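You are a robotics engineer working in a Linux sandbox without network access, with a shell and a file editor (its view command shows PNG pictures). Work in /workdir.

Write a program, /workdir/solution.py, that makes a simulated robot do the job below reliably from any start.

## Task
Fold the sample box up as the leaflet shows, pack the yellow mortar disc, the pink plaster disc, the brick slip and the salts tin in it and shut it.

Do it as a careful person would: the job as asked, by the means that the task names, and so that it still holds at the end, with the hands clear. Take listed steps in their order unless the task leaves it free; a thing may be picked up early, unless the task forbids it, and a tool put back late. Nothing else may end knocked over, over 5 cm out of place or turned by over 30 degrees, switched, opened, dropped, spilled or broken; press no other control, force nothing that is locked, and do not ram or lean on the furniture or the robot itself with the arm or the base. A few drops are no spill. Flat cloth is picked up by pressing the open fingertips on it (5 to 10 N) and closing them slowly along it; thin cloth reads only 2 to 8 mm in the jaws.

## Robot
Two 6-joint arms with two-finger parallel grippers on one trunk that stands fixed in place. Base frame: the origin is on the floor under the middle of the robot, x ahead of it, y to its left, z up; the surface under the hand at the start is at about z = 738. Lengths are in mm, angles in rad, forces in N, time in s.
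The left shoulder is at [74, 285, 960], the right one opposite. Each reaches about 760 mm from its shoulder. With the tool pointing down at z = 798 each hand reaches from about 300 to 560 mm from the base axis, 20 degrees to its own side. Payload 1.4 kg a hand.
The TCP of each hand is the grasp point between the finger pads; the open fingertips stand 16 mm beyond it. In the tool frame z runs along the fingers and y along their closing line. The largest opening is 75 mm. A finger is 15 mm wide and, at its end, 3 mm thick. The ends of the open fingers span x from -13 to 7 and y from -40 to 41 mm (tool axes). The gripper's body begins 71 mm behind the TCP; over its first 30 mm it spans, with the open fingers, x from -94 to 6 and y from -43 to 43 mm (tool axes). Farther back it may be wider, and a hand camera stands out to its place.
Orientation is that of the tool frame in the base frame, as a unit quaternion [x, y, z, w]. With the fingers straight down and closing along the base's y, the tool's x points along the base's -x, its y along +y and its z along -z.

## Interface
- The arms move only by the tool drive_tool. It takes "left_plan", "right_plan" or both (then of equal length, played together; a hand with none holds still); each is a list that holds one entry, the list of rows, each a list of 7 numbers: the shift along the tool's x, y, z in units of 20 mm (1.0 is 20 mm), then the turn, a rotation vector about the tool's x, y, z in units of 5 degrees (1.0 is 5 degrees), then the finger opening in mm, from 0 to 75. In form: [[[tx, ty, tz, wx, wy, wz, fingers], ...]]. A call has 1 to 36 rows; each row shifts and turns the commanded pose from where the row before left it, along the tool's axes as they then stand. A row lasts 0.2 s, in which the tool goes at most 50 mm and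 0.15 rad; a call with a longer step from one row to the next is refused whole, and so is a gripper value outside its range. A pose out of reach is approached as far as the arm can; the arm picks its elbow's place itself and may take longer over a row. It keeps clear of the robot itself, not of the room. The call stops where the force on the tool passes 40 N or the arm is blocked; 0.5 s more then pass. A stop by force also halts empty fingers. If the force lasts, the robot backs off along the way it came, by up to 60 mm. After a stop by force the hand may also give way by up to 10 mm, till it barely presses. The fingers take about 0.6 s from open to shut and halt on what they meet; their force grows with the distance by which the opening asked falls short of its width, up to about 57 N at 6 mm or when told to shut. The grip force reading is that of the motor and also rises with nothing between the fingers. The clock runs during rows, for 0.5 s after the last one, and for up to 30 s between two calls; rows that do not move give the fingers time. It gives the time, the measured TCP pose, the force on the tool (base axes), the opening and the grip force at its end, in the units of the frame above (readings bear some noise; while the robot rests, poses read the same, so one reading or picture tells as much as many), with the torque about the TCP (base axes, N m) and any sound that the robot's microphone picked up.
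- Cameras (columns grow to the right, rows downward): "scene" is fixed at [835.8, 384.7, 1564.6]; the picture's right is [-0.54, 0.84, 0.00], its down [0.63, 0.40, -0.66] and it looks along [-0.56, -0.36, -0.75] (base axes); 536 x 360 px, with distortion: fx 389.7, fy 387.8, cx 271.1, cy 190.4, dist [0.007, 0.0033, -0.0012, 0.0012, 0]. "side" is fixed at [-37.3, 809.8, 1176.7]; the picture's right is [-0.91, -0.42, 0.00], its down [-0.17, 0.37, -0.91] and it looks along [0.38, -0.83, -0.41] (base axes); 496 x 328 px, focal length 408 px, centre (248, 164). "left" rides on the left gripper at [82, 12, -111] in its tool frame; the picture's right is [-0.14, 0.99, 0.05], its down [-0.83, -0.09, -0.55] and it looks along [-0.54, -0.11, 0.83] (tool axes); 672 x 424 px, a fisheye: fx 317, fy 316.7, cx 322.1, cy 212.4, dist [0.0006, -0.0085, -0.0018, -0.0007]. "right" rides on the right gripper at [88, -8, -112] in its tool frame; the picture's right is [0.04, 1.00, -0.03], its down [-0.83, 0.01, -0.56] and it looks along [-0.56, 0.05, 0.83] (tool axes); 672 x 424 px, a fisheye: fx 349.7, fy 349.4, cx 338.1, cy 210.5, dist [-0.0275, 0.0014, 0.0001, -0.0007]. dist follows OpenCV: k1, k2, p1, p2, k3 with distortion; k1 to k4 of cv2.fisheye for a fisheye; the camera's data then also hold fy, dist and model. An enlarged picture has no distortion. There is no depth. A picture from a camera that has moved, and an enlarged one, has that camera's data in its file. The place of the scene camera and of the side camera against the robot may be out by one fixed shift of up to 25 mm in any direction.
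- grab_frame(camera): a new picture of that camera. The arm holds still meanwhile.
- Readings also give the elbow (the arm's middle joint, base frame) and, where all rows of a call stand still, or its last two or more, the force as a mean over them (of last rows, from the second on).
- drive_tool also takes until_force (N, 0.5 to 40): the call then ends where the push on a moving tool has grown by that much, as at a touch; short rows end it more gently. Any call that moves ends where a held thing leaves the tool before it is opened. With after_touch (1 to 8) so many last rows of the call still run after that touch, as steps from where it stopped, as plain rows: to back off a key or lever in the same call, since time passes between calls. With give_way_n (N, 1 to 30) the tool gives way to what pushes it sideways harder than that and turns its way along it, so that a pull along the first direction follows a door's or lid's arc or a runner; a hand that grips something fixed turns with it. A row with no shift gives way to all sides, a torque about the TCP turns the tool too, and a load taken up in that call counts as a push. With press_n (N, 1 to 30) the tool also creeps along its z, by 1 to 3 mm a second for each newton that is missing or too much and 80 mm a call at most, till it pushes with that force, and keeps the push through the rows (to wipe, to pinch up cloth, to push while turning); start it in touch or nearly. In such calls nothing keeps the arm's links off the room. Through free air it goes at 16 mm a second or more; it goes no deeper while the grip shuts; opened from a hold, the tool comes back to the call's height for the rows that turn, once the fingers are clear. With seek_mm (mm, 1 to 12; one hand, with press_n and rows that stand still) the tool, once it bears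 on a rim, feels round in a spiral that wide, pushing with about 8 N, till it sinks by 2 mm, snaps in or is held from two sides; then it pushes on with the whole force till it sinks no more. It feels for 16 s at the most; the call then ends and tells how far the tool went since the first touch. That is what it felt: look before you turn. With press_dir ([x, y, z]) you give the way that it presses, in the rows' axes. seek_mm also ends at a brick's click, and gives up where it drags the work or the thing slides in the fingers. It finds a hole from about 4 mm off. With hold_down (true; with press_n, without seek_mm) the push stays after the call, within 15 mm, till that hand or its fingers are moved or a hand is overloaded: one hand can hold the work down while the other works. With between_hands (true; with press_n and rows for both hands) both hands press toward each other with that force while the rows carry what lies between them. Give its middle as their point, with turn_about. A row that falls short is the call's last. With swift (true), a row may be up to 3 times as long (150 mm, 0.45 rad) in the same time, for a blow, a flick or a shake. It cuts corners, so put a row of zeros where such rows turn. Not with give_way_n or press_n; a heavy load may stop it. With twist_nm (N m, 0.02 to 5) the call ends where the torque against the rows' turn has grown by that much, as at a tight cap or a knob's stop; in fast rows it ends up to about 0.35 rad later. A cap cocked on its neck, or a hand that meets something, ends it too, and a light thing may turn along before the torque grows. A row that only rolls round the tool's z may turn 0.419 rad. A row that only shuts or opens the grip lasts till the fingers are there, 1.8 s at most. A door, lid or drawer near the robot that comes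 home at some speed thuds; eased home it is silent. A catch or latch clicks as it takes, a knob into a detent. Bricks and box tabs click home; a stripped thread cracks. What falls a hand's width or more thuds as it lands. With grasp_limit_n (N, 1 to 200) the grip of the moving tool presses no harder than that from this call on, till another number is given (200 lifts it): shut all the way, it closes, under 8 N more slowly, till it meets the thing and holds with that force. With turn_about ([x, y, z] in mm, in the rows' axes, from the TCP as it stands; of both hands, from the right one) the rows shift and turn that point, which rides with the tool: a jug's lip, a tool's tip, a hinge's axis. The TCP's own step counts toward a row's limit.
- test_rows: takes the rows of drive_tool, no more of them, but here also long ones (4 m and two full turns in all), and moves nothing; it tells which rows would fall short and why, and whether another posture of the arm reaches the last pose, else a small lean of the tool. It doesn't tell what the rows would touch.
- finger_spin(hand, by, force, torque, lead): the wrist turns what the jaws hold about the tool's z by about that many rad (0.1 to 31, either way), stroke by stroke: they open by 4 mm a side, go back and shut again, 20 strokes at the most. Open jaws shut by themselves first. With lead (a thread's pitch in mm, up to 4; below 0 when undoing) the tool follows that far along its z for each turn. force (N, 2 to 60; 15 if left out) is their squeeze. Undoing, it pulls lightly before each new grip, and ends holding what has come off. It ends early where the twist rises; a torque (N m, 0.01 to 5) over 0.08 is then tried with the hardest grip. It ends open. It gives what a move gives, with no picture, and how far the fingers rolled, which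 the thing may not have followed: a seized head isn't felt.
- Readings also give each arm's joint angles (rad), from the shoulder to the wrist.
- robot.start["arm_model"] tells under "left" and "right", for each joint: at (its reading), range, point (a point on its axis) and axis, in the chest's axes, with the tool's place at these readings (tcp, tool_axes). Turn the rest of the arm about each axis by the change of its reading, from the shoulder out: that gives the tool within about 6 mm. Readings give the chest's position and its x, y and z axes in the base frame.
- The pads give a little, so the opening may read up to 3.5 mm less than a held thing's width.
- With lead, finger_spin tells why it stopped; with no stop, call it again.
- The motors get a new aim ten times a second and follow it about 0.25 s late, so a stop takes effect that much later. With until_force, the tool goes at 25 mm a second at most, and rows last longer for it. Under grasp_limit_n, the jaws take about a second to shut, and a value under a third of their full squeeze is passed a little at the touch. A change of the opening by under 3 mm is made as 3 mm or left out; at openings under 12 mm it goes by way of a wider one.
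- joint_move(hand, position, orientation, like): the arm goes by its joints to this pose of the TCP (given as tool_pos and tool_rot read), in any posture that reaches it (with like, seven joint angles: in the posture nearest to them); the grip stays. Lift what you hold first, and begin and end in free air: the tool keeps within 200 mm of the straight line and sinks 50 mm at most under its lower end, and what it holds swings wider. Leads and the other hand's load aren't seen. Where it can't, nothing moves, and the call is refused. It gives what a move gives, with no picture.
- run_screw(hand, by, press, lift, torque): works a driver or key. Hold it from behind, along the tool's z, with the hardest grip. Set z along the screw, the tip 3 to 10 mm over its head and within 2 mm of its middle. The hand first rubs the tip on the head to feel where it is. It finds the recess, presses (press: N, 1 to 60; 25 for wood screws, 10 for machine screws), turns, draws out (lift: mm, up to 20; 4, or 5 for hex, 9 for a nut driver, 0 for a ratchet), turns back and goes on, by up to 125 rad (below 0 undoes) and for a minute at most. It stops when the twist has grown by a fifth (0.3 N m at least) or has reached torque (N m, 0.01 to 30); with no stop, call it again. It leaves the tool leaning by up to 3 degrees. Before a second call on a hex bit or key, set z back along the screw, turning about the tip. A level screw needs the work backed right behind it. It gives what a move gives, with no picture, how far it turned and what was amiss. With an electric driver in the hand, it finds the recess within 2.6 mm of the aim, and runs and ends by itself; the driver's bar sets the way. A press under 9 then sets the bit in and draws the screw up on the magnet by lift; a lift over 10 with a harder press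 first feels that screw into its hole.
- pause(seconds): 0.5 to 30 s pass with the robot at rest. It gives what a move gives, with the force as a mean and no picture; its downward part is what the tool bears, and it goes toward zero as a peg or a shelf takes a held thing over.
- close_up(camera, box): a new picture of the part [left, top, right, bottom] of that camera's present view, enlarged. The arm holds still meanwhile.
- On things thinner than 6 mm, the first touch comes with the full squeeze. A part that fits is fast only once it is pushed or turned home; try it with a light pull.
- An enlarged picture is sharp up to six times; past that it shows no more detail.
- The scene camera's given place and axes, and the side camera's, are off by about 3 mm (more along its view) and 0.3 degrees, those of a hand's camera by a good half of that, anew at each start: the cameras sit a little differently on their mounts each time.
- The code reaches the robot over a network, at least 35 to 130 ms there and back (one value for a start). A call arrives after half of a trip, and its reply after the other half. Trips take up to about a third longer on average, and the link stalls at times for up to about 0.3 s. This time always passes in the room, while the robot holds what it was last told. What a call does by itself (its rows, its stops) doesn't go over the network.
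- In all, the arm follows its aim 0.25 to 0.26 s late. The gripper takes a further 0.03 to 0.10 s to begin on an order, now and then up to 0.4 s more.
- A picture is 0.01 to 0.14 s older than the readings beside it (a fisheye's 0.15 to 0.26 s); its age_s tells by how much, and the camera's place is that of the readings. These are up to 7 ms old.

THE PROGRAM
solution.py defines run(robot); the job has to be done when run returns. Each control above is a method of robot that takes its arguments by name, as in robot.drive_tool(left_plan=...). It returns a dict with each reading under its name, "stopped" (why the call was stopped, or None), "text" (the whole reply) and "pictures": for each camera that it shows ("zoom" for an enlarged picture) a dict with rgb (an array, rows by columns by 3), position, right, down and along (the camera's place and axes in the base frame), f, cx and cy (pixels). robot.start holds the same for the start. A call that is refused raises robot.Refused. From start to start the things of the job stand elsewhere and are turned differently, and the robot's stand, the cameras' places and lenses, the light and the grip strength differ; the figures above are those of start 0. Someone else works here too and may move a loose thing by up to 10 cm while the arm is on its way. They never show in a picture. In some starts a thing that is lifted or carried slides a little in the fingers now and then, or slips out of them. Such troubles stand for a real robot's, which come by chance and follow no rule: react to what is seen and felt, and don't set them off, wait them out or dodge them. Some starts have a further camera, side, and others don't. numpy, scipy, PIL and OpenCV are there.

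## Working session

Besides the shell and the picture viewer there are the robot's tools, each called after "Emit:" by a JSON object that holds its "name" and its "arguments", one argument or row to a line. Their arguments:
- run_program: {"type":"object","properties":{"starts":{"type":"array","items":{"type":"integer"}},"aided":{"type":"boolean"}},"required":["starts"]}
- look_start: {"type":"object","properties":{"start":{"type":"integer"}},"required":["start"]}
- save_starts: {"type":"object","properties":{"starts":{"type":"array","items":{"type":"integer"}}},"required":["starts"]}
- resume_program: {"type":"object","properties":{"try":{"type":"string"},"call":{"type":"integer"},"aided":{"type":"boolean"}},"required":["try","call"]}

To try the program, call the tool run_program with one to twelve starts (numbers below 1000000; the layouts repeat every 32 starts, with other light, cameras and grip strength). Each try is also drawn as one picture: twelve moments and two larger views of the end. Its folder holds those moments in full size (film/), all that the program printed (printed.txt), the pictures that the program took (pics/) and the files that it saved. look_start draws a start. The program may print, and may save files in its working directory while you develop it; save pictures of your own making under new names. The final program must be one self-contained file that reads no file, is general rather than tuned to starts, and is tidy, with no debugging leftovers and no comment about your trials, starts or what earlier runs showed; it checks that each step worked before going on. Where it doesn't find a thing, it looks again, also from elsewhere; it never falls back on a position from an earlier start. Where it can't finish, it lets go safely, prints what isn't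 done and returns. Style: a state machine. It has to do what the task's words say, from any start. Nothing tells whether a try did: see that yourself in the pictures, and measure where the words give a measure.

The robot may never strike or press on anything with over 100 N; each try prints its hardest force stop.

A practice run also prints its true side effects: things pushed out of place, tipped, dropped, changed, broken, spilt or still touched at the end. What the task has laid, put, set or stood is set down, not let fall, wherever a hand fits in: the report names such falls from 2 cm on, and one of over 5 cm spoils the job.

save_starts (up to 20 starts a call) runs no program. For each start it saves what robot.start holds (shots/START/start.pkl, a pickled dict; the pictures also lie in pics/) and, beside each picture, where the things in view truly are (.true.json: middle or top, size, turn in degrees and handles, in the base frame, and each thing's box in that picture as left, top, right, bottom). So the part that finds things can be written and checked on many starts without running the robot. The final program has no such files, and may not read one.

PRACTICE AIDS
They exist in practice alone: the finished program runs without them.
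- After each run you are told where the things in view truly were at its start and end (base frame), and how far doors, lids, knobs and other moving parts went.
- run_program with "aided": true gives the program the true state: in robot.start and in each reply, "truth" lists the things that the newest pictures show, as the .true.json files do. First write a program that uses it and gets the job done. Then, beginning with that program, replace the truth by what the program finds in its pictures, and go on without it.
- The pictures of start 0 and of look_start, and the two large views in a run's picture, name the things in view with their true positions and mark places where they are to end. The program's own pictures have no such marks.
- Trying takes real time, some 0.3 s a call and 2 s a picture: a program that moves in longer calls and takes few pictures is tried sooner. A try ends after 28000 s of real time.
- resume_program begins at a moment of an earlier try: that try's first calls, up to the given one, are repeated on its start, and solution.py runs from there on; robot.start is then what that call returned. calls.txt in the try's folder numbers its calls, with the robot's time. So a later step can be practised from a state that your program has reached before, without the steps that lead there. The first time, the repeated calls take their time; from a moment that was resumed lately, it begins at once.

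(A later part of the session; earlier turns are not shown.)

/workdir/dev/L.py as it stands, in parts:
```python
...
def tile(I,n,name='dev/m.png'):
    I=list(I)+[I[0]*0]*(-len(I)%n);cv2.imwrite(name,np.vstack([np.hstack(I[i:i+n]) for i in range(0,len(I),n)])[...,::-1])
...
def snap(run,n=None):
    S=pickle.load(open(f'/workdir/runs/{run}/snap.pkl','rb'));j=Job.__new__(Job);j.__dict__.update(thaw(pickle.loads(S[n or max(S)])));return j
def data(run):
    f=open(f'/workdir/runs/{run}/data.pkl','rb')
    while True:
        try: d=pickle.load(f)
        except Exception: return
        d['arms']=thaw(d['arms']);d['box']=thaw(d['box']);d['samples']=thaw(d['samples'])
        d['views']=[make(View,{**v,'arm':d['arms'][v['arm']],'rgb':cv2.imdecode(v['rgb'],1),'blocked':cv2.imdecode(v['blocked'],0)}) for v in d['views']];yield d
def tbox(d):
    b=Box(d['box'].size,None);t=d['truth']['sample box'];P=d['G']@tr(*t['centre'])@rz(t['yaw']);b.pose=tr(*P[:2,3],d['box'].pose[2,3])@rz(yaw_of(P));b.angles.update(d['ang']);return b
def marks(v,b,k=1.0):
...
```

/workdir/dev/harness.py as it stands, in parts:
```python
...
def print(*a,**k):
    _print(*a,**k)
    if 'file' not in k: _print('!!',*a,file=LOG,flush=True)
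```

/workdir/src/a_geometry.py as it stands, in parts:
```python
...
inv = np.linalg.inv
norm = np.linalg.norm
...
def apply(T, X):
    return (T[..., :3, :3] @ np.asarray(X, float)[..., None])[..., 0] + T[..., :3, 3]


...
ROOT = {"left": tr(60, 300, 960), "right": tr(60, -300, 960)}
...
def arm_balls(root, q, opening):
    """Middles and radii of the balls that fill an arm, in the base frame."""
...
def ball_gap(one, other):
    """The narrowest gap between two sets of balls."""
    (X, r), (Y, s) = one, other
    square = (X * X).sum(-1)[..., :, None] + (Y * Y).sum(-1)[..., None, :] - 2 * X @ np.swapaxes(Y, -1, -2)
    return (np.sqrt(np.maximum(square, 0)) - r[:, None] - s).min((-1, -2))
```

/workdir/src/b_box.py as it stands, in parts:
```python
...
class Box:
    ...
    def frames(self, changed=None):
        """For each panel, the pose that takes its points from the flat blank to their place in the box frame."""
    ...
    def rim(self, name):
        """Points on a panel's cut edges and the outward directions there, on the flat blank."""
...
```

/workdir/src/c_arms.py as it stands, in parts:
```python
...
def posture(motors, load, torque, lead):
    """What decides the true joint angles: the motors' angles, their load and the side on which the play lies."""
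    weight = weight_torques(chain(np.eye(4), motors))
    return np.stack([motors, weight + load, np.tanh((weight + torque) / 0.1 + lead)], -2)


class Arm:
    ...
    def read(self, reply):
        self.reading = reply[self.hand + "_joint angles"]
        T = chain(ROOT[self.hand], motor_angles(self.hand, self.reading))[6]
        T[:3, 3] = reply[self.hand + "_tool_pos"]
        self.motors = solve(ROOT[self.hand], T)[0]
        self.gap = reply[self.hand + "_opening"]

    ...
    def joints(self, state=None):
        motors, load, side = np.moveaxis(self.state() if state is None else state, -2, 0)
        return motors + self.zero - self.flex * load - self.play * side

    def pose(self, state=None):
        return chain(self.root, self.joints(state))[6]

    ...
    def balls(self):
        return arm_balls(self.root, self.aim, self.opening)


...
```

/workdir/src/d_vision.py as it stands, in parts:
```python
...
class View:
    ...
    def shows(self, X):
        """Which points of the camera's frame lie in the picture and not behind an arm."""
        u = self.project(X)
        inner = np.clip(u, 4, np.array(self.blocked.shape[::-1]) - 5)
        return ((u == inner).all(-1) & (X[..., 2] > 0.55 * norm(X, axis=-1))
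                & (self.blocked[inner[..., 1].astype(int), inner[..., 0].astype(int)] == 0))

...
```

```bash
cd /workdir; sed -n 113,193p runs/092_start47/log.txt | cut -c1-170 | grep -v "swing_over\|draw_in"; grep -B3 -A3 "OVER 7" runs/092_start116/log.txt runs/092_start23/log.txt | cut -c1-150; cat src/e_track.py
```

```text
214  leave_hold+1 r[-48 -87   4] e[-3  0  0] o0 
215  leave_hold+2 r[-47 -86  68] e[-2  0 -2] o0 
222 track [384. 152.] 1 q0.47/433 sideR:98 feR:0 beR:-44/-45 | 
222 === sides t=468 real=512
222 === ears t=468 real=512
222 plan 2.7 right [384. 152.] 1 here 0s
227 glance [ 1.  0. -0.] q0.31 
228  take_hold+3 l[-92  40  18] e[ 0 -2 -3] o2 
229  fold_ear+6 r[-136  -95   23] e[-1 -2 -2] o0 
230  fold_ear+7 r[-78 -73  22] e[-8 -9 -3] o0 feL=172
231  fold_ear+10 r[ -65 -126   68] e[ 0 -1 -1] o0 feL=95
232  leave_hold+1 l[-91  39  18] e[ 0 -3 -3] o30 
233  leave_hold+2 l[-92  40  67] e[-1 -2 -2] o30 
238 track [384. 152.] 1 q0.55/360 sideL:90/90 feL:94/95 beL:-44/-44 | 
238 === ears t=503 real=548
238 plan 2.2 left [384. 152.] 1 here 0s
243 glance [0. 0. 0.] q0.36 
244  take_hold+3 r[-94 -46  19] e[-2 -4 -2] o2 
245  fold_ear+6 l[-137   92   23] e[-1  0 -2] o0 
246  fold_ear+7 l[-80  67  23] e[-10   3  -2] o0 beL=172
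247  fold_ear+10 l[-66 125  67] e[-1  0 -2] o0 beL=95
248  leave_hold+1 r[-94 -47  18] e[-2 -5 -2] o30 
249  leave_hold+2 r[-95 -46  66] e[-3 -4 -3] o30 
254 track [380. 152.] 1 q0.54/371 sideL:90/90 feL:94/95 beL:96/95 | 
254 === ears t=540 real=589
254 plan 2.0 left [380. 152.] 1 here 0s
259 glance [ 1. -1.  0.] q0.28 
260  take_hold+3 r[ 91 -56  17] e[-1 -1 -4] o2 sideR=90
261  fold_ear+6 l[136  90  22] e[ 0 -2 -2] o0 
262  fold_ear+7 l[83 68 28] e[12  5  3] o0 beR=172 box[ 4. -3. -1.]
263  fold_ear+10 l[ 66 122  64] e[ 1 -2 -5] o0 beR=96 box[ 3. -3. -1.]
264  leave_hold+1 r[ 93 -58  16] e[ 1 -3 -5] o30  box[ 3. -3. -1.]
265  leave_hold+2 r[ 95 -57  69] e[ 3 -2  0] o30  box[ 3. -3. -1.]
272 track [384. 149.] 1 q0.45/482 sideR:92 feR:88 beR:98/96 | 
272 === ears t=570 real=623
272 === front t=570 real=623
272 plan 2.3 right [415.  75.] 0 MOVE 0s
277 glance [ 0.  0. -0.] q0.32 
278  take_hold+3 l[-94   0  19] e[-2  0 -2] o2 
279  slide+5 l[-62 -73  19] e[-1  1 -2] o2  box[ 29. -74.  -0.]
280  slide+7 l[-61 -74  19] e[ 0  0 -2] o30  box[ 29. -74.  -0.]
281  rise+6 l[-60 -74  73] e[ 1  0 -1] o30  box[ 29. -74.  -0.]
288 track [415.  76.] 0 q0.59/333 sideL:90/90 sideR:92 | 
288 plan 3.8 right [415.  76.] 0 here 0s
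293 glance [0. 0. 0.] q0.36 
294  take_hold+5 l[-32  46   1] e[-2  1 -4] o0 
295  pinch_up+8 r[  -1 -168   -2] e[-1 -2 -3] o67 
296  pinch_up+10 r[  -1 -163   -1] e[-1 -2 -2] o58 
297  pinch_up+15 r[  -2 -153    0] e[-2 -1 -2] o52 top=4 inner=4
298  pinch_up+15 r[  -1 -155    4] e[-1 -3  1] o52 top=9 inner=9
299  pinch_up+15 r[  -1 -159    7] e[-1 -9  2] o42 top=4 inner=36
300  pinch_up+19 r[   0 -156    8] e[ 0 -4  0] o75 top=-1 inner=13
301  pinch_up+21 r[   0 -184    7] e[ 0 -1 -1] o75 
302  raise_front+4 r[   3 -200    0] e[3 1 2] o75 
303  raise_front+7 r[   3 -196   17] e[3 1 0] o75 front=4 top=4 inner=20
304  raise_front+7 r[   3 -183   40] e[3 2 2] o75 front=11 top=10 inner=29
305  raise_front+7 r[   3 -172   56] e[ 3 -2  2] o75 front=22
306  raise_front+7 r[   3 -151   72] e[ 3 -8  2] o75 front=36 top=12 inner=33
307  raise_front+7 r[   3 -123   85] e[ 3 -5  6] o75 front=56
308  raise_front+8 r[   2 -212   85] e[ 2 -1 -2] o75 front=24 top=1 inner=15
309  roll_front+12 r[   1 -206   36] e[ 1  1 -3] o37 
310  roll_front+13 r[   1 -112   75] e[  1 -11  -3] o37 front=73 top=7 inner=24
311  roll_front+14 r[  1 -74  58] e[ 1 -7 10] o37 front=90 top=48 inner=34 feR=-71
318  press_tabs+5 r[  1 -97  18] e[ 1 -2 -7] o16 
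319  press_tabs+6 r[  2 -95  21] e[ 2  0 -4] o9 
320 heard click, click
320  press_tabs+9 r[  2 -95  18] e[ 2  0 -2] o9 top=81 inner=99
321  press_tabs+10 r[  2 -94  20] e[2 1 8] o9 
322  roll_front+18 r[  2 -95  20] e[2 0 8] o55 
323  rise+6 r[  3 -95  72] e[ 3  0 -1] o55 
324  leave_hold+1 l[-30  46   5] e[0 1 0] o0 
325  leave_hold+2 l[-31  45  67] e[-1  0 -3] o0 feR=-64
330 track [415.  76.] 0 q0.37/715 | 
330 === front t=677 real=745
330 === back t=677 real=745
runs/092_start116/log.txt-524 samples salts [ 197. -145.]/[ 198. -145.]
runs/092_start116/log.txt-525  transfer+2 r[-297  -67    9] e[-1  1 -1] o62 
runs/092_start116/log.txt-526  transfer+3 r[-296  -67    8] e[ 0  1 -2] o46 
runs/092_start116/log.txt:527 OVER 78
runs/092_start116/log.txt-527  transfer+7 r[-213 -390   31] e[ 1  1 -3] o46 
runs/092_start116/log.txt-528  transfer+8 r[-217 -387   33] e[ 1  1 -3] o46 
runs/092_start116/log.txt-529  transfer+11 r[-219 -387    8] e[ 1  2 -2] o46 
--
runs/092_start23/log.txt-133 samples yello [225. -48.]/[225. -47.]
runs/092_start23/log.txt-134  transfer+2 r[-214 -179    4] e[-2 -1 -2] o63 
runs/092_start23/log.txt-135  transfer+3 r[-214 -179    4] e[-2 -1 -2] o45 
runs/092_start23/log.txt:136 OVER 72
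runs/092_start23/log.txt-136  transfer+7 r[-122 -578   33] e[ 0  0 -3] o45 
runs/092_start23/log.txt-137  transfer+8 r[-127 -575   31] e[-1  1 -4] o45 
runs/092_start23/log.txt-138  transfer+11 r[-122 -579    4] e[ 3 -2 -5] o45 
# --------------------------------------------------------------------------
# Following the box as it is moved and folded
# --------------------------------------------------------------------------

FOLD_RANGES = {"side": (0, 135), "front ear": (-70, 140), "back ear": (-70, 140), "wing": (0, 135), "front": (0, 92),
               "top": (0, 95), "inner": (0, 125), "back": (0, 95), "lid": (-50, 96), "flap": (-10, 125)}


def moved(lines, T):
    """Lines as they lie at each of the poses."""
    return lines @ np.swapaxes(T[..., None, :3, :3], -1, -2) + T[..., None, None, :3, 3] * [[1], [1], [0]]


class Sight:
    """The edges in a view, to be matched with those of the box."""

    def __init__(self, view, box):
        self.view, self.box = view, box
        self.placing = inv(view.pose()) @ box.pose
        image = np.log(cv2.GaussianBlur(view.rgb.astype(np.float32), (0, 0), 1.0) + 20)
        square = (slopes(np.dstack([image[..., 1], 1.5 * tint(image)]), view.blocked == 0) ** 2).sum(-1)
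        grain = square / (np.sqrt(abs(square)) + 0.02) ** 2
        self.sharp = self.grain = np.dstack([grain.real, grain.imag]).astype(np.float32)

    def blur(self, pixels):
        self.grain = cv2.GaussianBlur(self.sharp, (0, 0), pixels) * np.float32(np.hypot(1, pixels / 2.5))

    def open_to(self, lines, names):
        return ~self.box.hides(lines[..., :2, :].mean(-2), inv(self.placing)[:3, 3], names)

    def explain(self, lines):
        """Edges along these lines count for little from now on."""
        mask = np.ones(self.grain.shape[:2], np.float32)
        for *points, along in moved(lines, self.placing):
            for X in filter(self.view.shows, points):
                cv2.line(mask, *np.round(self.view.project(np.array([X - 4 * along, X + 4 * along]))).astype(int).tolist(), 0.45, 5)
        self.grain = self.grain * cv2.blur(mask, (3, 3))[..., None]

    def match(self, T, lines):
        """For each pose and each line: above zero where an edge runs that way, zero out of view."""
        first, second, along = np.moveaxis(moved(lines, self.placing @ T), 2, 0)
        pixels = self.view.project(np.array([first, second, first + along]))
        way = (pixels[2] - pixels[0]) @ (1j, 1) * norm(first, axis=-1) / self.view.lens["f"]
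        grain = np.array([cv2.remap(self.grain, u.astype(np.float32), None, cv2.INTER_LINEAR) for u in pixels[:2]]) @ (1, 1j)
        fits = -(grain * np.exp(-2j * np.angle(way))).real
        return self.view.shows(first) * np.minimum(abs(way), 1) * (0.7 * fits.max(0) + 0.4 * fits.min(0) - 0.2)


def slide_by(steps):
    """Poses from rows of x, y and turn about the pivot; the turn is given as the way in mm of the blank's ends."""
    return at(np.add(PIVOT, steps * (1, 1, 0)), rz(steps[:, 2] / 4), PIVOT)


def match_place(sights, names, reach, start=(0, 0, 0)):
    """The slide (x, y, turn) within reach that fits the named panels to the sights best; and the points' matches."""
    box = sights[0].box
    lines = np.vstack([moved(box.lines(name), T) for name, T in box.frames().items() if name in names])
    lines[:, :2, 2] = np.maximum(lines[:, :2, 2], HALF)
    shown = [lines[sight.open_to(lines, box.panels)] for sight in sights]
    step = 0.8 * np.sqrt(reach)
    best, count = np.array(start, float), int(reach / step)
    while True:
        steps = best + step * np.array(list(product(range(-count, count + 1), repeat=3)))
        every, matches = 1 + count // 4, []
        for sight, lines in zip(sights, shown):
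            sight.blur(max(0.7, 0.7 * step))
            matches.append(sight.match(slide_by(steps), lines[::every]))
        matches = np.hstack(matches)
        k = (every * matches.sum(1) - 3 * norm(steps - start, axis=1) / reach).argmax()
        best, step, count = steps[k], step / 2, 2
        if step < 0.3:
            return best, matches[k], shown


def match_folds(sights, names, name="floor", bases=np.eye(4)[None], merits=np.zeros(1)):
    """For each given pose of a panel's parent: the best match of the panel and all that hang from it, and their angles.

    Only the named panels may have turned. With each angle comes the match of that panel's family.
    """
    box = sights[0].box
    panel, now = box.panels[name], box.angles[name]
    fixed = box.fixed(names)
    angles = np.arange(*FOLD_RANGES[name.rstrip("LR")], 15 if name == "top" else 2.0) if name in names else np.array([now])
    T = (bases[:, None] @ panel.crease @ ry(angles) @ inv(panel.crease)).reshape(-1, 4, 4)
    doubt = 1 + 0.04 * sum(len(box.marks[member]) for member in box.family(name))
    score = np.tile(-doubt * np.minimum(abs(angles - now) / 40, 1), len(bases))
    lines = box.lines(name)
    if name not in fixed and len(lines):
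        placed = moved(lines, T)
        score += sum((sight.match(T, lines) * sight.open_to(placed, fixed)).sum(1) for sight in sights)
        score -= (placed[..., 0, 2] < -5).sum(1)
    merits = np.repeat(merits, len(angles)) + score
    children = [child for child, p in box.panels.items() if p.parent == name and not fixed >= set(box.family(child))]
    kept = np.argsort(-merits)[:40 if children else 400]
    score, results = score[kept], [{} for _ in kept]
    for child in children:
        gains, found = match_folds(sights, names, child, T[kept], merits[kept])
        score += gains
        for result, more in zip(results, found):
            result.update(more)
    best, found = np.full(len(bases), -50.0), [{}] * len(bases)
    for k, total, result in zip(kept, score, results):
        base, turn = divmod(k, len(angles))
        if total > best[base]:
            best[base], found[base] = total, {name: (angles[turn], total), **result}
    return best, found
```

```bash
cd /workdir; cat src/b_box.py; cat > /tmp/w7.py <<'E'
exec(open('/workdir/dev/L.py').read())
j=snap('092_start106',113)
for L,R in (([1,2,14,74,-1,-2],[60,59,-51,62,-19,41]),([1,2,14,75,-2,-1],[66,65,-68,68,-28,46])):
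    A=arm_balls(ROOT['left'],np.array(L,float),75.);B=arm_balls(ROOT['right'],np.array(R,float),75.)
    D=norm(A[0][:,None]-B[0],axis=-1)-A[1][:,None]-B[1];print(D.min(),np.unravel_index(D.argmin(),D.shape))
print({h:a.aim for h,a in j.arms.items()},ball_gap(*[a.balls() for a in j.arms.values()]),ball_gap(*[arm_balls(a.root,a.joints(posture(a.motors,0,0,0)),75.) for a in j.arms.values()]))
I=[]
for d in data('092_start47'):
    if d['kind']=='track' and 200<d['n']<290:
        b=tbox(d);print(d['n'],d['names'],{k:round(v) for k,v in d['box'].angles.items() if 'R' in k})
        I+=[v.rgb for v in d['views'] if v.arm.hand=='right']
tile(I,3)
E
python3 /tmp/w7.py
```

```text
# --------------------------------------------------------------------------
# The box
# --------------------------------------------------------------------------

Panel = namedtuple("Panel", "parent crease outline cut")
HALF = 1.5
PIVOT = (0.0, 80.0, 0.0)
LID_PANELS = ("back", "lid", "flap")


class Box:
    """The card's panels, their fold angles and the place of the whole."""

    def __init__(self, size, pose):
        self.pose = pose
        self.resize(size)
        self.angles = dict.fromkeys(self.panels, 0.0)
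        self.marks = {}
        for name, p in self.panels.items():
            counts = (norm(np.roll(p.outline, -1, 0) - p.outline, axis=1) / 6).astype(int)
            self.marks[name] = np.array([k + (i + 0.5) / counts[k] for k in p.cut for i in range(counts[k])])

    def resize(self, size):
        """Lay out the flat blank. A crease frame has y along the crease and x towards the parent."""
        self.size = np.array(size, float)
        W, D, H, front_ear, back_ear = size
        a, b = W / 2, D / 2
        f, w = b + H, H - 7.3
        L, roll, end = f + D - 11, f + 7, f + H + 5.9
        self.a, self.b, self.H, self.f, self.L, self.w, self.end = a, b, H, f, L, w, end
        tab, half = 0.6 * (a - 8), 0.09 * W
        self.panels = {}

        def add(name, parent, crease, outline, cut):
            self.panels[name] = Panel(parent, crease, np.array(outline, float), list(cut))

        def both(points):
            return points + [(-x, y) for x, y in points[::-1]]

        add("floor", None, np.eye(4), both([(a, -b), (a, b)]), [])
        add("front", "floor", tr(0, -b) @ rz(90), both([(a, -b), (a + 1, -f)]), [0, 2])
        add("top", "front", tr(0, -f) @ rz(90), both([(a - 3, -f), (a - 3, -roll)]), [0, 2])
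        add("inner", "top", tr(0, -roll) @ rz(90),
            both([(a - 3, -roll), (a - 6, -end), (tab + half + 1, -end), (tab + half - 1, -end - 3),
                  (tab - half + 1, -end - 3), (tab - half - 1, -end)]), range(11))
        add("back", "floor", tr(0, b) @ rz(-90), both([(a, b), (a, f)]), [0, 2])
        add("lid", "back", tr(0, f) @ rz(-90), both([(a - 4, f), (a - 4, L)]), [])
        add("flap", "lid", tr(0, L) @ rz(-90), both([(a - 9, L), (a - 21, L + w + 0.4)]), range(3))
        for side, s in (("L", -1), ("R", 1)):
            flip, inward, c = np.array([s, 1]), rz(90 + 90 * s), b - 3.5
            add("side" + side, "floor", tr(s * a) @ inward, flip * [(a, -c), (a + H, -c), (a + H, c), (a, c)], [1])
            for ear, d, far in (("front ear", -1, c + 0.27 * W + front_ear), ("back ear", 1, f + back_ear)):
                add(ear + side, "side" + side, tr(s * a, d * c) @ rz(-90 * d), np.array([s, d]) * [
                    (a + 3, c), (a + 3, far), (a + H - 11.5, far), (a + H - 1.5, far - 20), (a + H - 1.5, c)], range(4))
            add("wing" + side, "lid", tr(s * (a - 5)) @ inward, flip * (np.array([
                (0, 5), (0.2 * w, 6.5), (0.43 * w, 13), (0.6 * w, 23), (0.8 * w, 37), (w, 54),
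                (w, L - f - 23), (0, L - f - 5.5)]) + (a - 5, f)), range(7))

    def frames(self, changed=None):
        """For each panel, the pose that takes its points from the flat blank to their place in the box frame."""
        angles = {**self.angles, **(changed or {})}
        T = {None: np.eye(4)}
        for name, p in self.panels.items():
            T[name] = T[p.parent] @ p.crease @ ry(angles[name]) @ inv(p.crease)
        del T[None]
        return T

    def frame(self, name, changed):
        p = self.panels[name]
        T = p.crease @ ry(changed.get(name, self.angles[name])) @ inv(p.crease)
        return self.frame(p.parent, changed) @ T if p.parent else T

    def family(self, name):
        """A panel and all that hang from it."""
        return [name] + [n for child, p in self.panels.items() if p.parent == name for n in self.family(child)]

    def fixed(self, names):
        """The panels that stay in place when the named ones turn."""
        return set(self.panels) - {member for name in names for member in self.family(name)}

    def flat(self, changed=None):
        """The panels that lie on the table, or that a light touch lays there."""
        return [name for name, T in self.frames(changed).items() if T[2, 2] > 0.93]

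    def walls(self):
        """The walls that stand."""
        return [name for name in ("sideL", "sideR", "front") if abs(self.angles[name] - 90) < 20]

    def rim(self, name):
        """Points on a panel's cut edges and the outward directions there, on the flat blank."""
        outline, marks = self.panels[name].outline, self.marks[name]
        k = marks.astype(int)
        edge = (np.roll(outline, -1, 0) - outline)[k]
        outward = edge[:, ::-1] * (1, -1) / norm(edge, axis=1)[:, None]
        outward *= np.sign(cv2.contourArea(outline.astype(np.float32), True))
        return np.pad([outline[k] + marks[:, None] % 1 * edge, outward], ((0, 0), (0, 0), (0, 1)))

    def rims(self):
        """Points on all cut edges, each with its outward direction and its panel's normal, in the box frame."""
        found = []
        for name, T in self.frames().items():
            X, outward = self.rim(name)
            found.append([apply(T, X), outward @ T[:3, :3].T, np.tile(T[:3, 2], (len(X), 1))])
        return np.concatenate(found, 1)

    def ridge(self, name):
        """Lines along a panel's crease; see lines."""
        panel = self.panels[name]
        ys = (panel.outline - panel.crease[:2, 3]) @ panel.crease[:2, 1]
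        return np.array([[*apply(panel.crease, [(-1, y, 1), (1, y, -1)]), panel.crease[:3, 1]]
                         for y in np.arange(ys.min() + 4, ys.max(), 8)])

    def lines(self, name):
        """What a picture may show of a panel's edges: rows of a point on either face and a direction, on the flat blank."""
        X, outward = self.rim(name)
        lines = np.stack([X + (0, 0, HALF + 0.2), X - (0, 0, HALF + 0.2), np.cross(outward, (0, 0, 1))], 1)
        return np.vstack([lines, self.ridge(name)]) if self.angles[name] > 50 else lines

    def shadow(self):
        """Points on the table under the panels' outlines, in the box frame."""
        shares = np.linspace(0, 1, 8)[:, None, None]
        corners = [apply(T, np.pad(self.panels[name].outline, ((0, 0), (0, 1)))) for name, T in self.frames().items()]
        points = np.vstack([(shares * X + (1 - shares) * np.roll(X, 1, 0)).reshape(-1, 3) for X in corners]) * (1, 1, 0)
        return points[np.unique(np.round(points / 12), axis=0, return_index=True)[1]]

    def hides(self, X, eye, names):
        """Which points lie behind the named panels, seen from the eye; all in the box frame."""
        hidden, frames = X[..., 2] < -4, self.frames()
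        for name in set(names) - set(self.flat()):
            T, outline = frames[name], self.panels[name].outline
            Y, e = (X - T[:3, 3]) @ T[:3, :3], (eye - T[:3, 3]) @ T[:3, :3]
            behind = Y[..., 2] * np.sign(e[2]) < -HALF - 0.2
            Y = Y[behind]
            hit = (Y + (e - Y) * Y[:, 2:] / (Y[:, 2:] - e[2]))[:, :2]
            hidden[behind] |= ((hit > outline.min(0) - 1) & (hit < outline.max(0) + 1)).all(1)
        return hidden

    def distance(self, X, changed=None, skip=()):
        """Distance from the card of points given in the box frame."""
        d = np.full(np.shape(X)[:-1], np.inf)
        for name, T in self.frames(changed).items():
            if name not in skip:
                outline = self.panels[name].outline
                d = np.minimum(d, block_distance((X - T[:3, 3]) @ T[:3, :3],
                                                 np.r_[outline.min(0), -HALF], np.r_[outline.max(0), HALF]))
        return d


12.188169886805682 (np.int64(34), np.int64(53))
-16.979282761858734 (np.int64(31), np.int64(17))
{'left': array([ 0.3,  2.4, 14.5, 74.5,  0. ,  0.3]), 'right': array([ 41.4,  63.9, -43.7,  70.2,   0.4,  11.4])} 164.40231419495214 5.30134357323778
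222 ['back earR', 'front earR', 'sideR'] {'sideR': 92, 'front earR': 0, 'back earR': 0, 'wingR': 0}
238 ['back earL', 'front earL', 'sideL'] {'sideR': 98, 'front earR': 0, 'back earR': -44, 'wingR': 0}
254 ['back earL', 'front earL', 'sideL'] {'sideR': 98, 'front earR': 0, 'back earR': -44, 'wingR': 0}
272 ['back earR', 'front earR', 'sideR'] {'sideR': 98, 'front earR': 0, 'back earR': 92, 'wingR': 0}
288 ['sideL', 'sideR'] {'sideR': 92, 'front earR': 88, 'back earR': 98, 'wingR': 0}
```

View /workdir/dev/m.png

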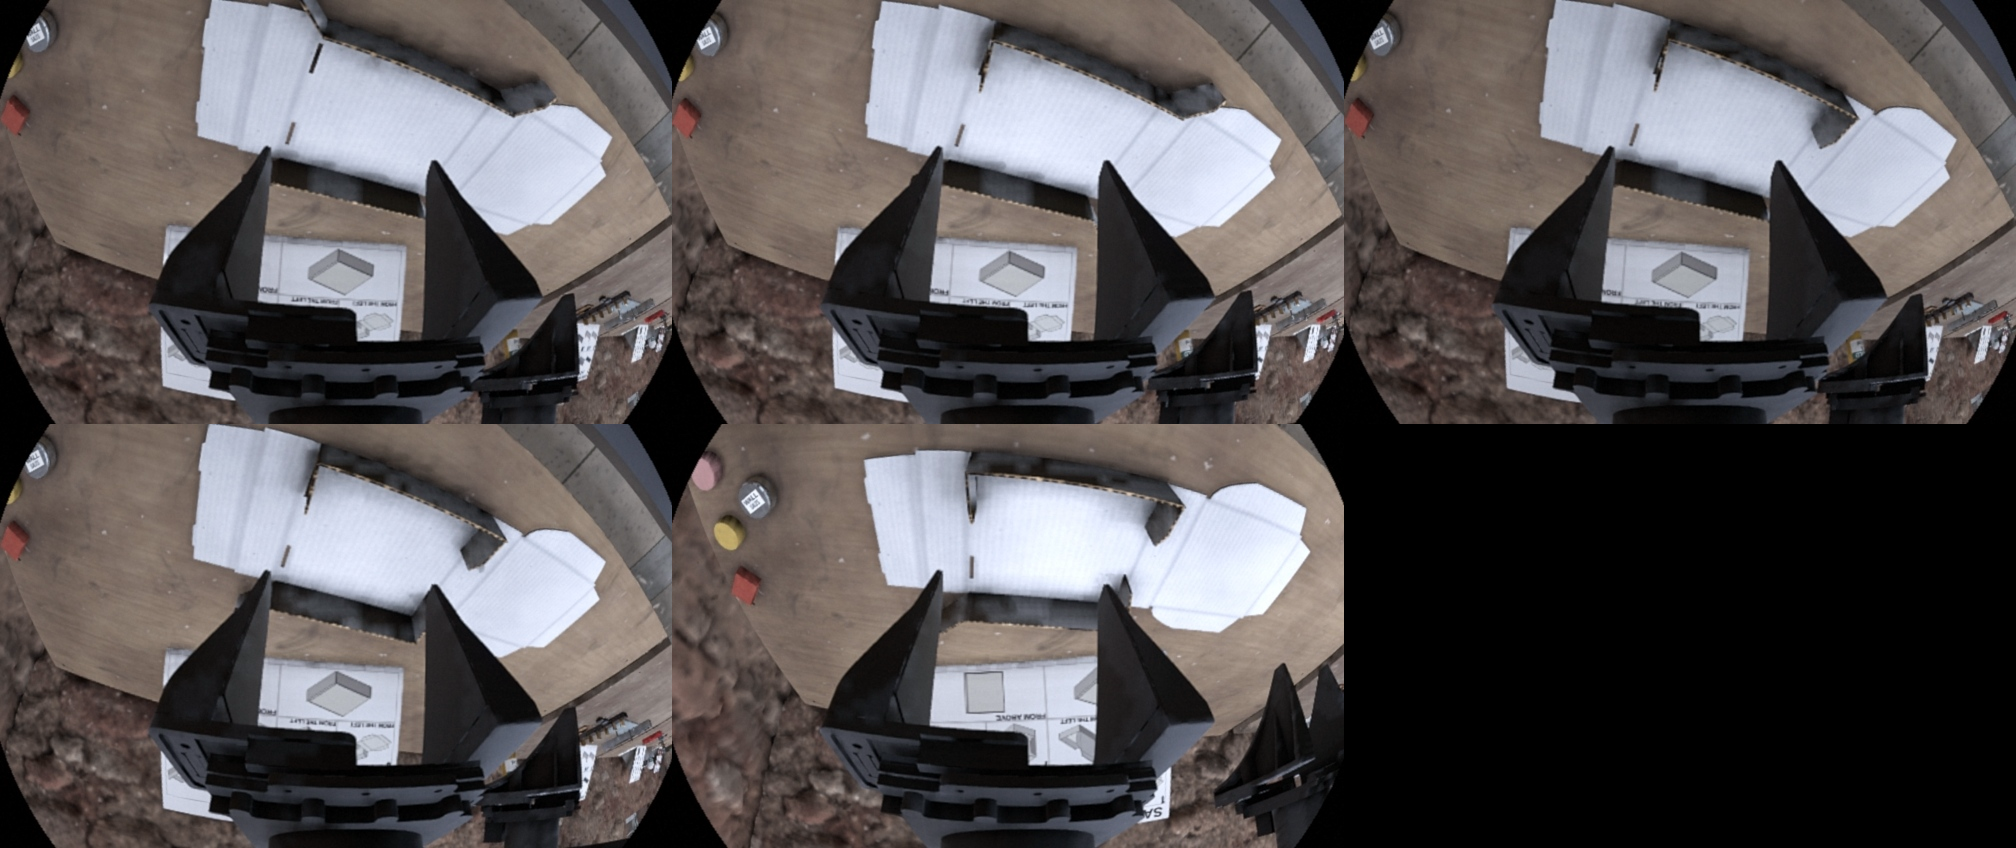

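```bash
cd /workdir; sed -n 1,85p src/d_vision.py; grep -n "def ear_step" -B2 -A26 src/g_plans.py; grep -n "def fold_ear" -A22 src/j_fold.py; grep -n "creased" src/*; sed -n 1,62p src/j_fold.py
```

```text
# --------------------------------------------------------------------------
# Pictures
# --------------------------------------------------------------------------

class View:
    """A picture from a hand's camera, with the state of the arm that took it."""

    def __init__(self, picture, hand, arms):
        self.arm, self.state = arms[hand], arms[hand].state()
        self.lens = {key: picture.get(key) for key in ("model", "dist", "f", "fy", "cx", "cy")}
        self.rgb = np.asarray(picture["rgb"])
        given = tr(*picture["position"])
        given[:3, :3] = np.transpose([picture["right"], picture["down"], picture["along"]])
        self.bracket = inv(chain(ROOT[hand], self.arm.motors)[6]) @ given
        self.blocked = np.zeros(self.rgb.shape[:2], np.uint8)
        for arm in arms.values():
            X, radii = arm_balls(arm.root, arm.joints(), arm.gap)
            X = apply(inv(self.pose()), X)
            for point, pixel, radius in zip(X, self.project(X), 1.3 * radii + (2 if arm is self.arm else 8)):
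                if point[2] > 0.3 * norm(point) and norm(point) > 2.5 * radius:
                    cv2.circle(self.blocked, tuple(int(u) for u in pixel), int(self.lens["f"] * radius / norm(point)), 1, -1)

    def pose(self):
        return self.arm.pose(self.state) @ self.bracket @ self.arm.mount

    def project(self, X):
        """The pixels of points that are given in the camera's frame."""
        lens, k = self.lens, self.lens["dist"]
        if lens["model"] == "fisheye":
            r = np.maximum(norm(X[..., :2], axis=-1, keepdims=True), 1e-9)
            angle = np.minimum(np.arctan2(r, X[..., 2:]), 1.4)
            u = X[..., :2] / r * angle * np.polyval([*k[::-1], 1], angle ** 2)
        else:
            u = np.clip(X[..., :2] / np.maximum(X[..., 2:], 1e-6), -2, 2)
            if k is not None:
                square = (u * u).sum(-1, keepdims=True)
                u = u * (np.polyval([k[4], k[1], k[0], 1], square) + 2 * u @ [[k[3]], [k[2]]]) + square * (k[3], k[2])
        return u * (lens["f"], lens["fy"] or lens["f"]) + (lens["cx"], lens["cy"])

    def shows(self, X):
        """Which points of the camera's frame lie in the picture and not behind an arm."""
        u = self.project(X)
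        inner = np.clip(u, 4, np.array(self.blocked.shape[::-1]) - 5)
        return ((u == inner).all(-1) & (X[..., 2] > 0.55 * norm(X, axis=-1))
                & (self.blocked[inner[..., 1].astype(int), inner[..., 0].astype(int)] == 0))

    def colours(self, pixels, blur=0.7):
        """The logarithms of red, green and blue at a two-dimensional array of pixels."""
        image = np.log(cv2.GaussianBlur(self.rgb.astype(np.float32), (0, 0), blur) + 8)
        return cv2.remap(image, pixels.astype(np.float32), None, cv2.INTER_LINEAR, borderMode=cv2.BORDER_REPLICATE)

    def plan(self, grid, blur=0.7):
        """The colours at a grid of points of the base frame, and which of them are in view."""
        X = apply(inv(self.pose()), grid)
        return self.colours(self.project(X), blur), self.shows(X)

    def across(self, X, outward, normal):
        """For edge points in the camera's frame: pixels, outward normals, and shifts along those for each mm."""
        u = self.project(X)
        slope = (self.project(X[:, None] + 0.1 * np.eye(3)) - u[:, None]) / 0.1
        n = np.einsum("ij,ijk->ik", np.cross(normal, outward), slope)[:, ::-1] * (1, -1)
        n /= norm(n, axis=1)[:, None] + 1e-9
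        n *= np.where(np.einsum("ij,ijk,ik->i", outward, slope, n) < 0, -1, 1)[:, None]
        return u, n, np.einsum("ijk,ik->ij", slope, n)


def level_grid(xs, ys, z):
    return np.stack(np.broadcast_arrays(np.asarray(xs, float)[:, None], np.asarray(ys, float), z), -1)


def peak(score, axis_values):
    """For each row, the place and the height of its highest value, between the samples."""
    rows, k = np.arange(len(score)), np.clip(score.argmax(1), 1, score.shape[1] - 2)
    before, top, after = score[rows, k - 1], score[rows, k], score[rows, k + 1]
    share = np.clip(0.5 * (before - after) / np.minimum(before - 2 * top + after, -1e-6), -1, 1)
    return axis_values[k] + share * (axis_values[1] - axis_values[0]), top


def robust_step(J, wanted, x, width):
    """The change of x (unit prior) that makes J @ change come near to most of the wanted shifts."""
    step = np.zeros(len(x))
    for _ in range(8):
        weighed = J.T / (width ** 2 + (J @ step - wanted) ** 2) / 6
        step = np.linalg.solve(weighed @ J + np.eye(len(x)), weighed @ wanted - x)
    return step
128-
129-
130:def ear_step(box, name):
131-    sx, sy = np.sign(box.panels[name].outline[0])
132-    hand = "left" if sy > 0 else "right"
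133-    ears = [(abs(azimuth - 50) / 40 + abs(tilt - 15) / 25 + abs(roll + 20) / 60,
134-             Ear(box, name, tool(-sy * azimuth, tilt, -sy * roll)))
135-            for azimuth in (10, 30, 50, 70) for tilt in (10, 22, 34) for roll in (-50, -20, 10)]
136-    holds = [(abs(y - 35) / 50 + tilt / 50, at((sx * box.a, -sy * y, box.H - 28), tool(90 * sy, tilt)))
137-             for y in (15, 30, 42, 55) for tilt in (10, 20, 30, 38, 45)]
138-    return [(Choices(hand, [(cost, ear, ear.ways()) for cost, ear in ears], [name]),
139-             pinches(OTHER[hand], holds, box, [box.panels[name].parent]))]
140-
141-
142-class Front:
143-    """A hand that raises the front wall and rolls the inner wall over the ears."""
144-
145-    def __init__(self, box, tilt):
146-        self.box, self.turn, self.flange = box, tool(0, tilt), Flange(box, "inner", 0, 1, -tilt)
147-        self.opening = box.H - 12
148-        self.pusher = finger(1, self.opening + 3)
149-
150-    def place(self, out, up):
151-        """A place given in wall heights before the front crease and above it."""
152-        return 0, -self.box.b - out * self.box.H, up * self.box.H
153-
154-    def hook_at(self, place, force=(0, 0, 0)):
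155-        return Way(at(place, rx(10) @ self.turn, self.flange.hook), 75, force)
156-
148:    def fold_ear(self, name, furthest):
149-        plan = self.take_up(ear_step(self.box, name))
150-        hand, ear = plan.work.hand, plan.work.how
151-        start = -60 if self.box.angles[name] < 30 else 0
152-        self.take_hold(plan.hold)
153-        first = ear.push(start, gap=6)
154-        self.move({hand: [Way(raised(first.pose, self.box.H + 20), 0), first]}, grasp_limit_n=200)
155-        self.move({hand: [ear.push(angle, 1) for angle in np.arange(start + 15, furthest - 10, 15)] + [ear.push(furthest, 3)]},
156-                  step=12, hold=10)
157-        last, self.box.angles[name] = ear.push(65), 92
158-        self.move({hand: [ear.push(angle) for angle in np.linspace(furthest, 65, 5)] + [Way(raised(last.pose, self.box.H + 20))]})
159-        self.leave_hold(plan.hold)
160-
161-    def roll_front(self):
162-        """Raise the front wall, roll the inner wall over the ears and press its tabs home."""
163-        plan = self.take_up(front_step(self.box))
164-        hand, front, angles = plan.work.hand, plan.work.how, self.box.angles
165-        self.take_hold(plan.hold)
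166-        if angles["front"] > 30 and angles["top"] + angles["inner"] > 70:
167-            start = angles["front"] - 8
168-            self.move({hand: [front.shoulder(start, 12, -50), front.shoulder(start, 12)]}, step=12, grasp_limit_n=200)
169-            self.move({hand: [front.shoulder(wall) for wall in np.linspace(start, 92, 6)]}, step=6)
170-        else:
src/h_watch.py:143:        Once the back wall is creased, the lid may hover above the table, so it is measured every time.
src/j_fold.py:15:        self.pinched, self.creased = set(), set()
src/j_fold.py:141:        self.creased.add(name)
src/k_job.py:43:                 if name not in self.creased or self.box.angles[name] < 87 - self.tries["folding the " + name]]
# --------------------------------------------------------------------------
# Folding
# --------------------------------------------------------------------------

# So many mm of a finger's way are lost before flat card follows it.
SLACK = 16.0


class Folder(Carrier):
    """Carries out the steps on the card."""

    def __init__(self, robot):
        super().__init__(robot)
        self.closed = False
        self.pinched, self.creased = set(), set()

    def take_up(self, step):
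        """Bring the box to where a step can be done and both hands to where it begins; gives the plan."""
        for moves in range(12):
            plan = self.plan(step, content=moves > 0)
            if plan.pose is not self.box.pose:
                self.drag(plan)
            elif not self.make_room(plan.work.sweep, plan.hold.sweep, self.footprint(plan.pose)):
                self.begin(plan)
                return plan
        raise Trouble("the box doesn't come to lie where the hands can work on it")

    def begin(self, plan):
        self.arrive({pick.hand: Way(self.box.pose @ pick.first.pose, pick.first.opening) for pick in (plan.work, plan.hold)})
        self.glance()

    def drag(self, later):
        """Slide the box to the place of a later plan, in as many goes as that takes."""
        for _ in range(8):
            if self.lies_at(later.pose):
                return
            left = inv(self.box.pose) @ later.pose
            for share in (1, 0.7, 0.45, 0.25):
                shift = between(np.eye(4), left, [share], PIVOT)[0] if self.box.walls() else tr(*share * left[:3, 3])
                pull = shift if self.box.walls() else tr(*shift[:3, 3] * (1 + SLACK / norm(shift[:3, 3])))
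                step = drag_step(self.box, pull)
                plan = self.plan_at(step, self.fits(step, 2), self.box.pose)
                if plan:
                    break
            else:
                raise Trouble("the hands can't slide the box")
            if not self.make_room(plan.work.sweep, later.work.sweep, later.hold.sweep, self.footprint(later.pose)):
                self.slide(plan, pull, shift)

    def slide(self, plan, pull, shift):
        hand, pose = plan.work.hand, plan.work.how
        self.begin(plan)
        self.take_hold(plan.work, 15)
        force = np.zeros(3) if self.box.walls() else down(15) + 6 * pull[:3, 3] / norm(pull[:3, 3])
        self.move({hand: [Way(T @ pose, 0, force) for T in between(np.eye(4), pull, np.linspace(0, 1, 6), PIVOT)]
                   + [Way(pull @ pose, 0, force * (0, 0, 0.5))]}, step=8)
        self.move({hand: [Way(pull @ pose, min(plan.work.first.opening, 30))]}, hold=2)
        self.rise(hand)
        self.place_box(self.box.pose @ shift)
        self.observe([] if self.locked() else self.box.walls(), 30)

    def take_hold(self, hold, force=PRESS):
```

```bash
cd /workdir; cat > /tmp/v1.py <<'E'
exec(open('/workdir/dev/L.py').read())
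from collections import defaultdict
R=defaultdict(list)
for run in sorted(glob.glob('runs/092_*')+glob.glob('runs/086_*')):
    for d in data(os.path.basename(run)):
        if d['kind']!='track': continue
        b=d['box']
        for n in d['names']:
            X=apply(b.pose@b.frames()[n],b.rim(n)[0]) if len(b.marks[n]) else None
            if X is None or b.angles[n]<50: continue
            S=[v.shows(apply(inv(v.pose()),X)) for v in d['views']]
            own=S[0] if apply(inv(b.pose),X)[:,1].mean()>40 else S[1]
            R[n].append((own.mean(),(S[0]|S[1]).mean()))
for n,v in R.items():
    v=np.array(v);print(n,len(v),'own',np.percentile(v[:,0]*100,[0,10,25,50]),'any',np.percentile(v[:,1]*100,[0,10,25,50]))
E
python3 /tmp/v1.py
```

```text
sideL 88 own [ 76.7 100.  100.  100. ] any [100. 100. 100. 100.]
sideR 82 own [61.5 69.  71.  77.8] any [67.7 73.1 76.7 81.5]
front earR 24 own [ 80. 100. 100. 100.] any [ 80. 100. 100. 100.]
back earR 28 own [ 8.3 36.2 47.3 63.1] any [16.7 56.4 70.5 83.3]
front earL 33 own [100. 100. 100. 100.] any [100. 100. 100. 100.]
back earL 21 own [ 87.5 100.  100.  100. ] any [100. 100. 100. 100.]
flap 35 own [ 58.5  88.1 100.  100. ] any [100. 100. 100. 100.]
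wingL 18 own [ 54.1  73.7  97.8 100. ] any [ 54.1  99.  100.  100. ]
wingR 18 own [54.5 59.6 64.5 69.4] any [100. 100. 100. 100.]
back 17 own [100. 100. 100. 100.] any [100. 100. 100. 100.]
```

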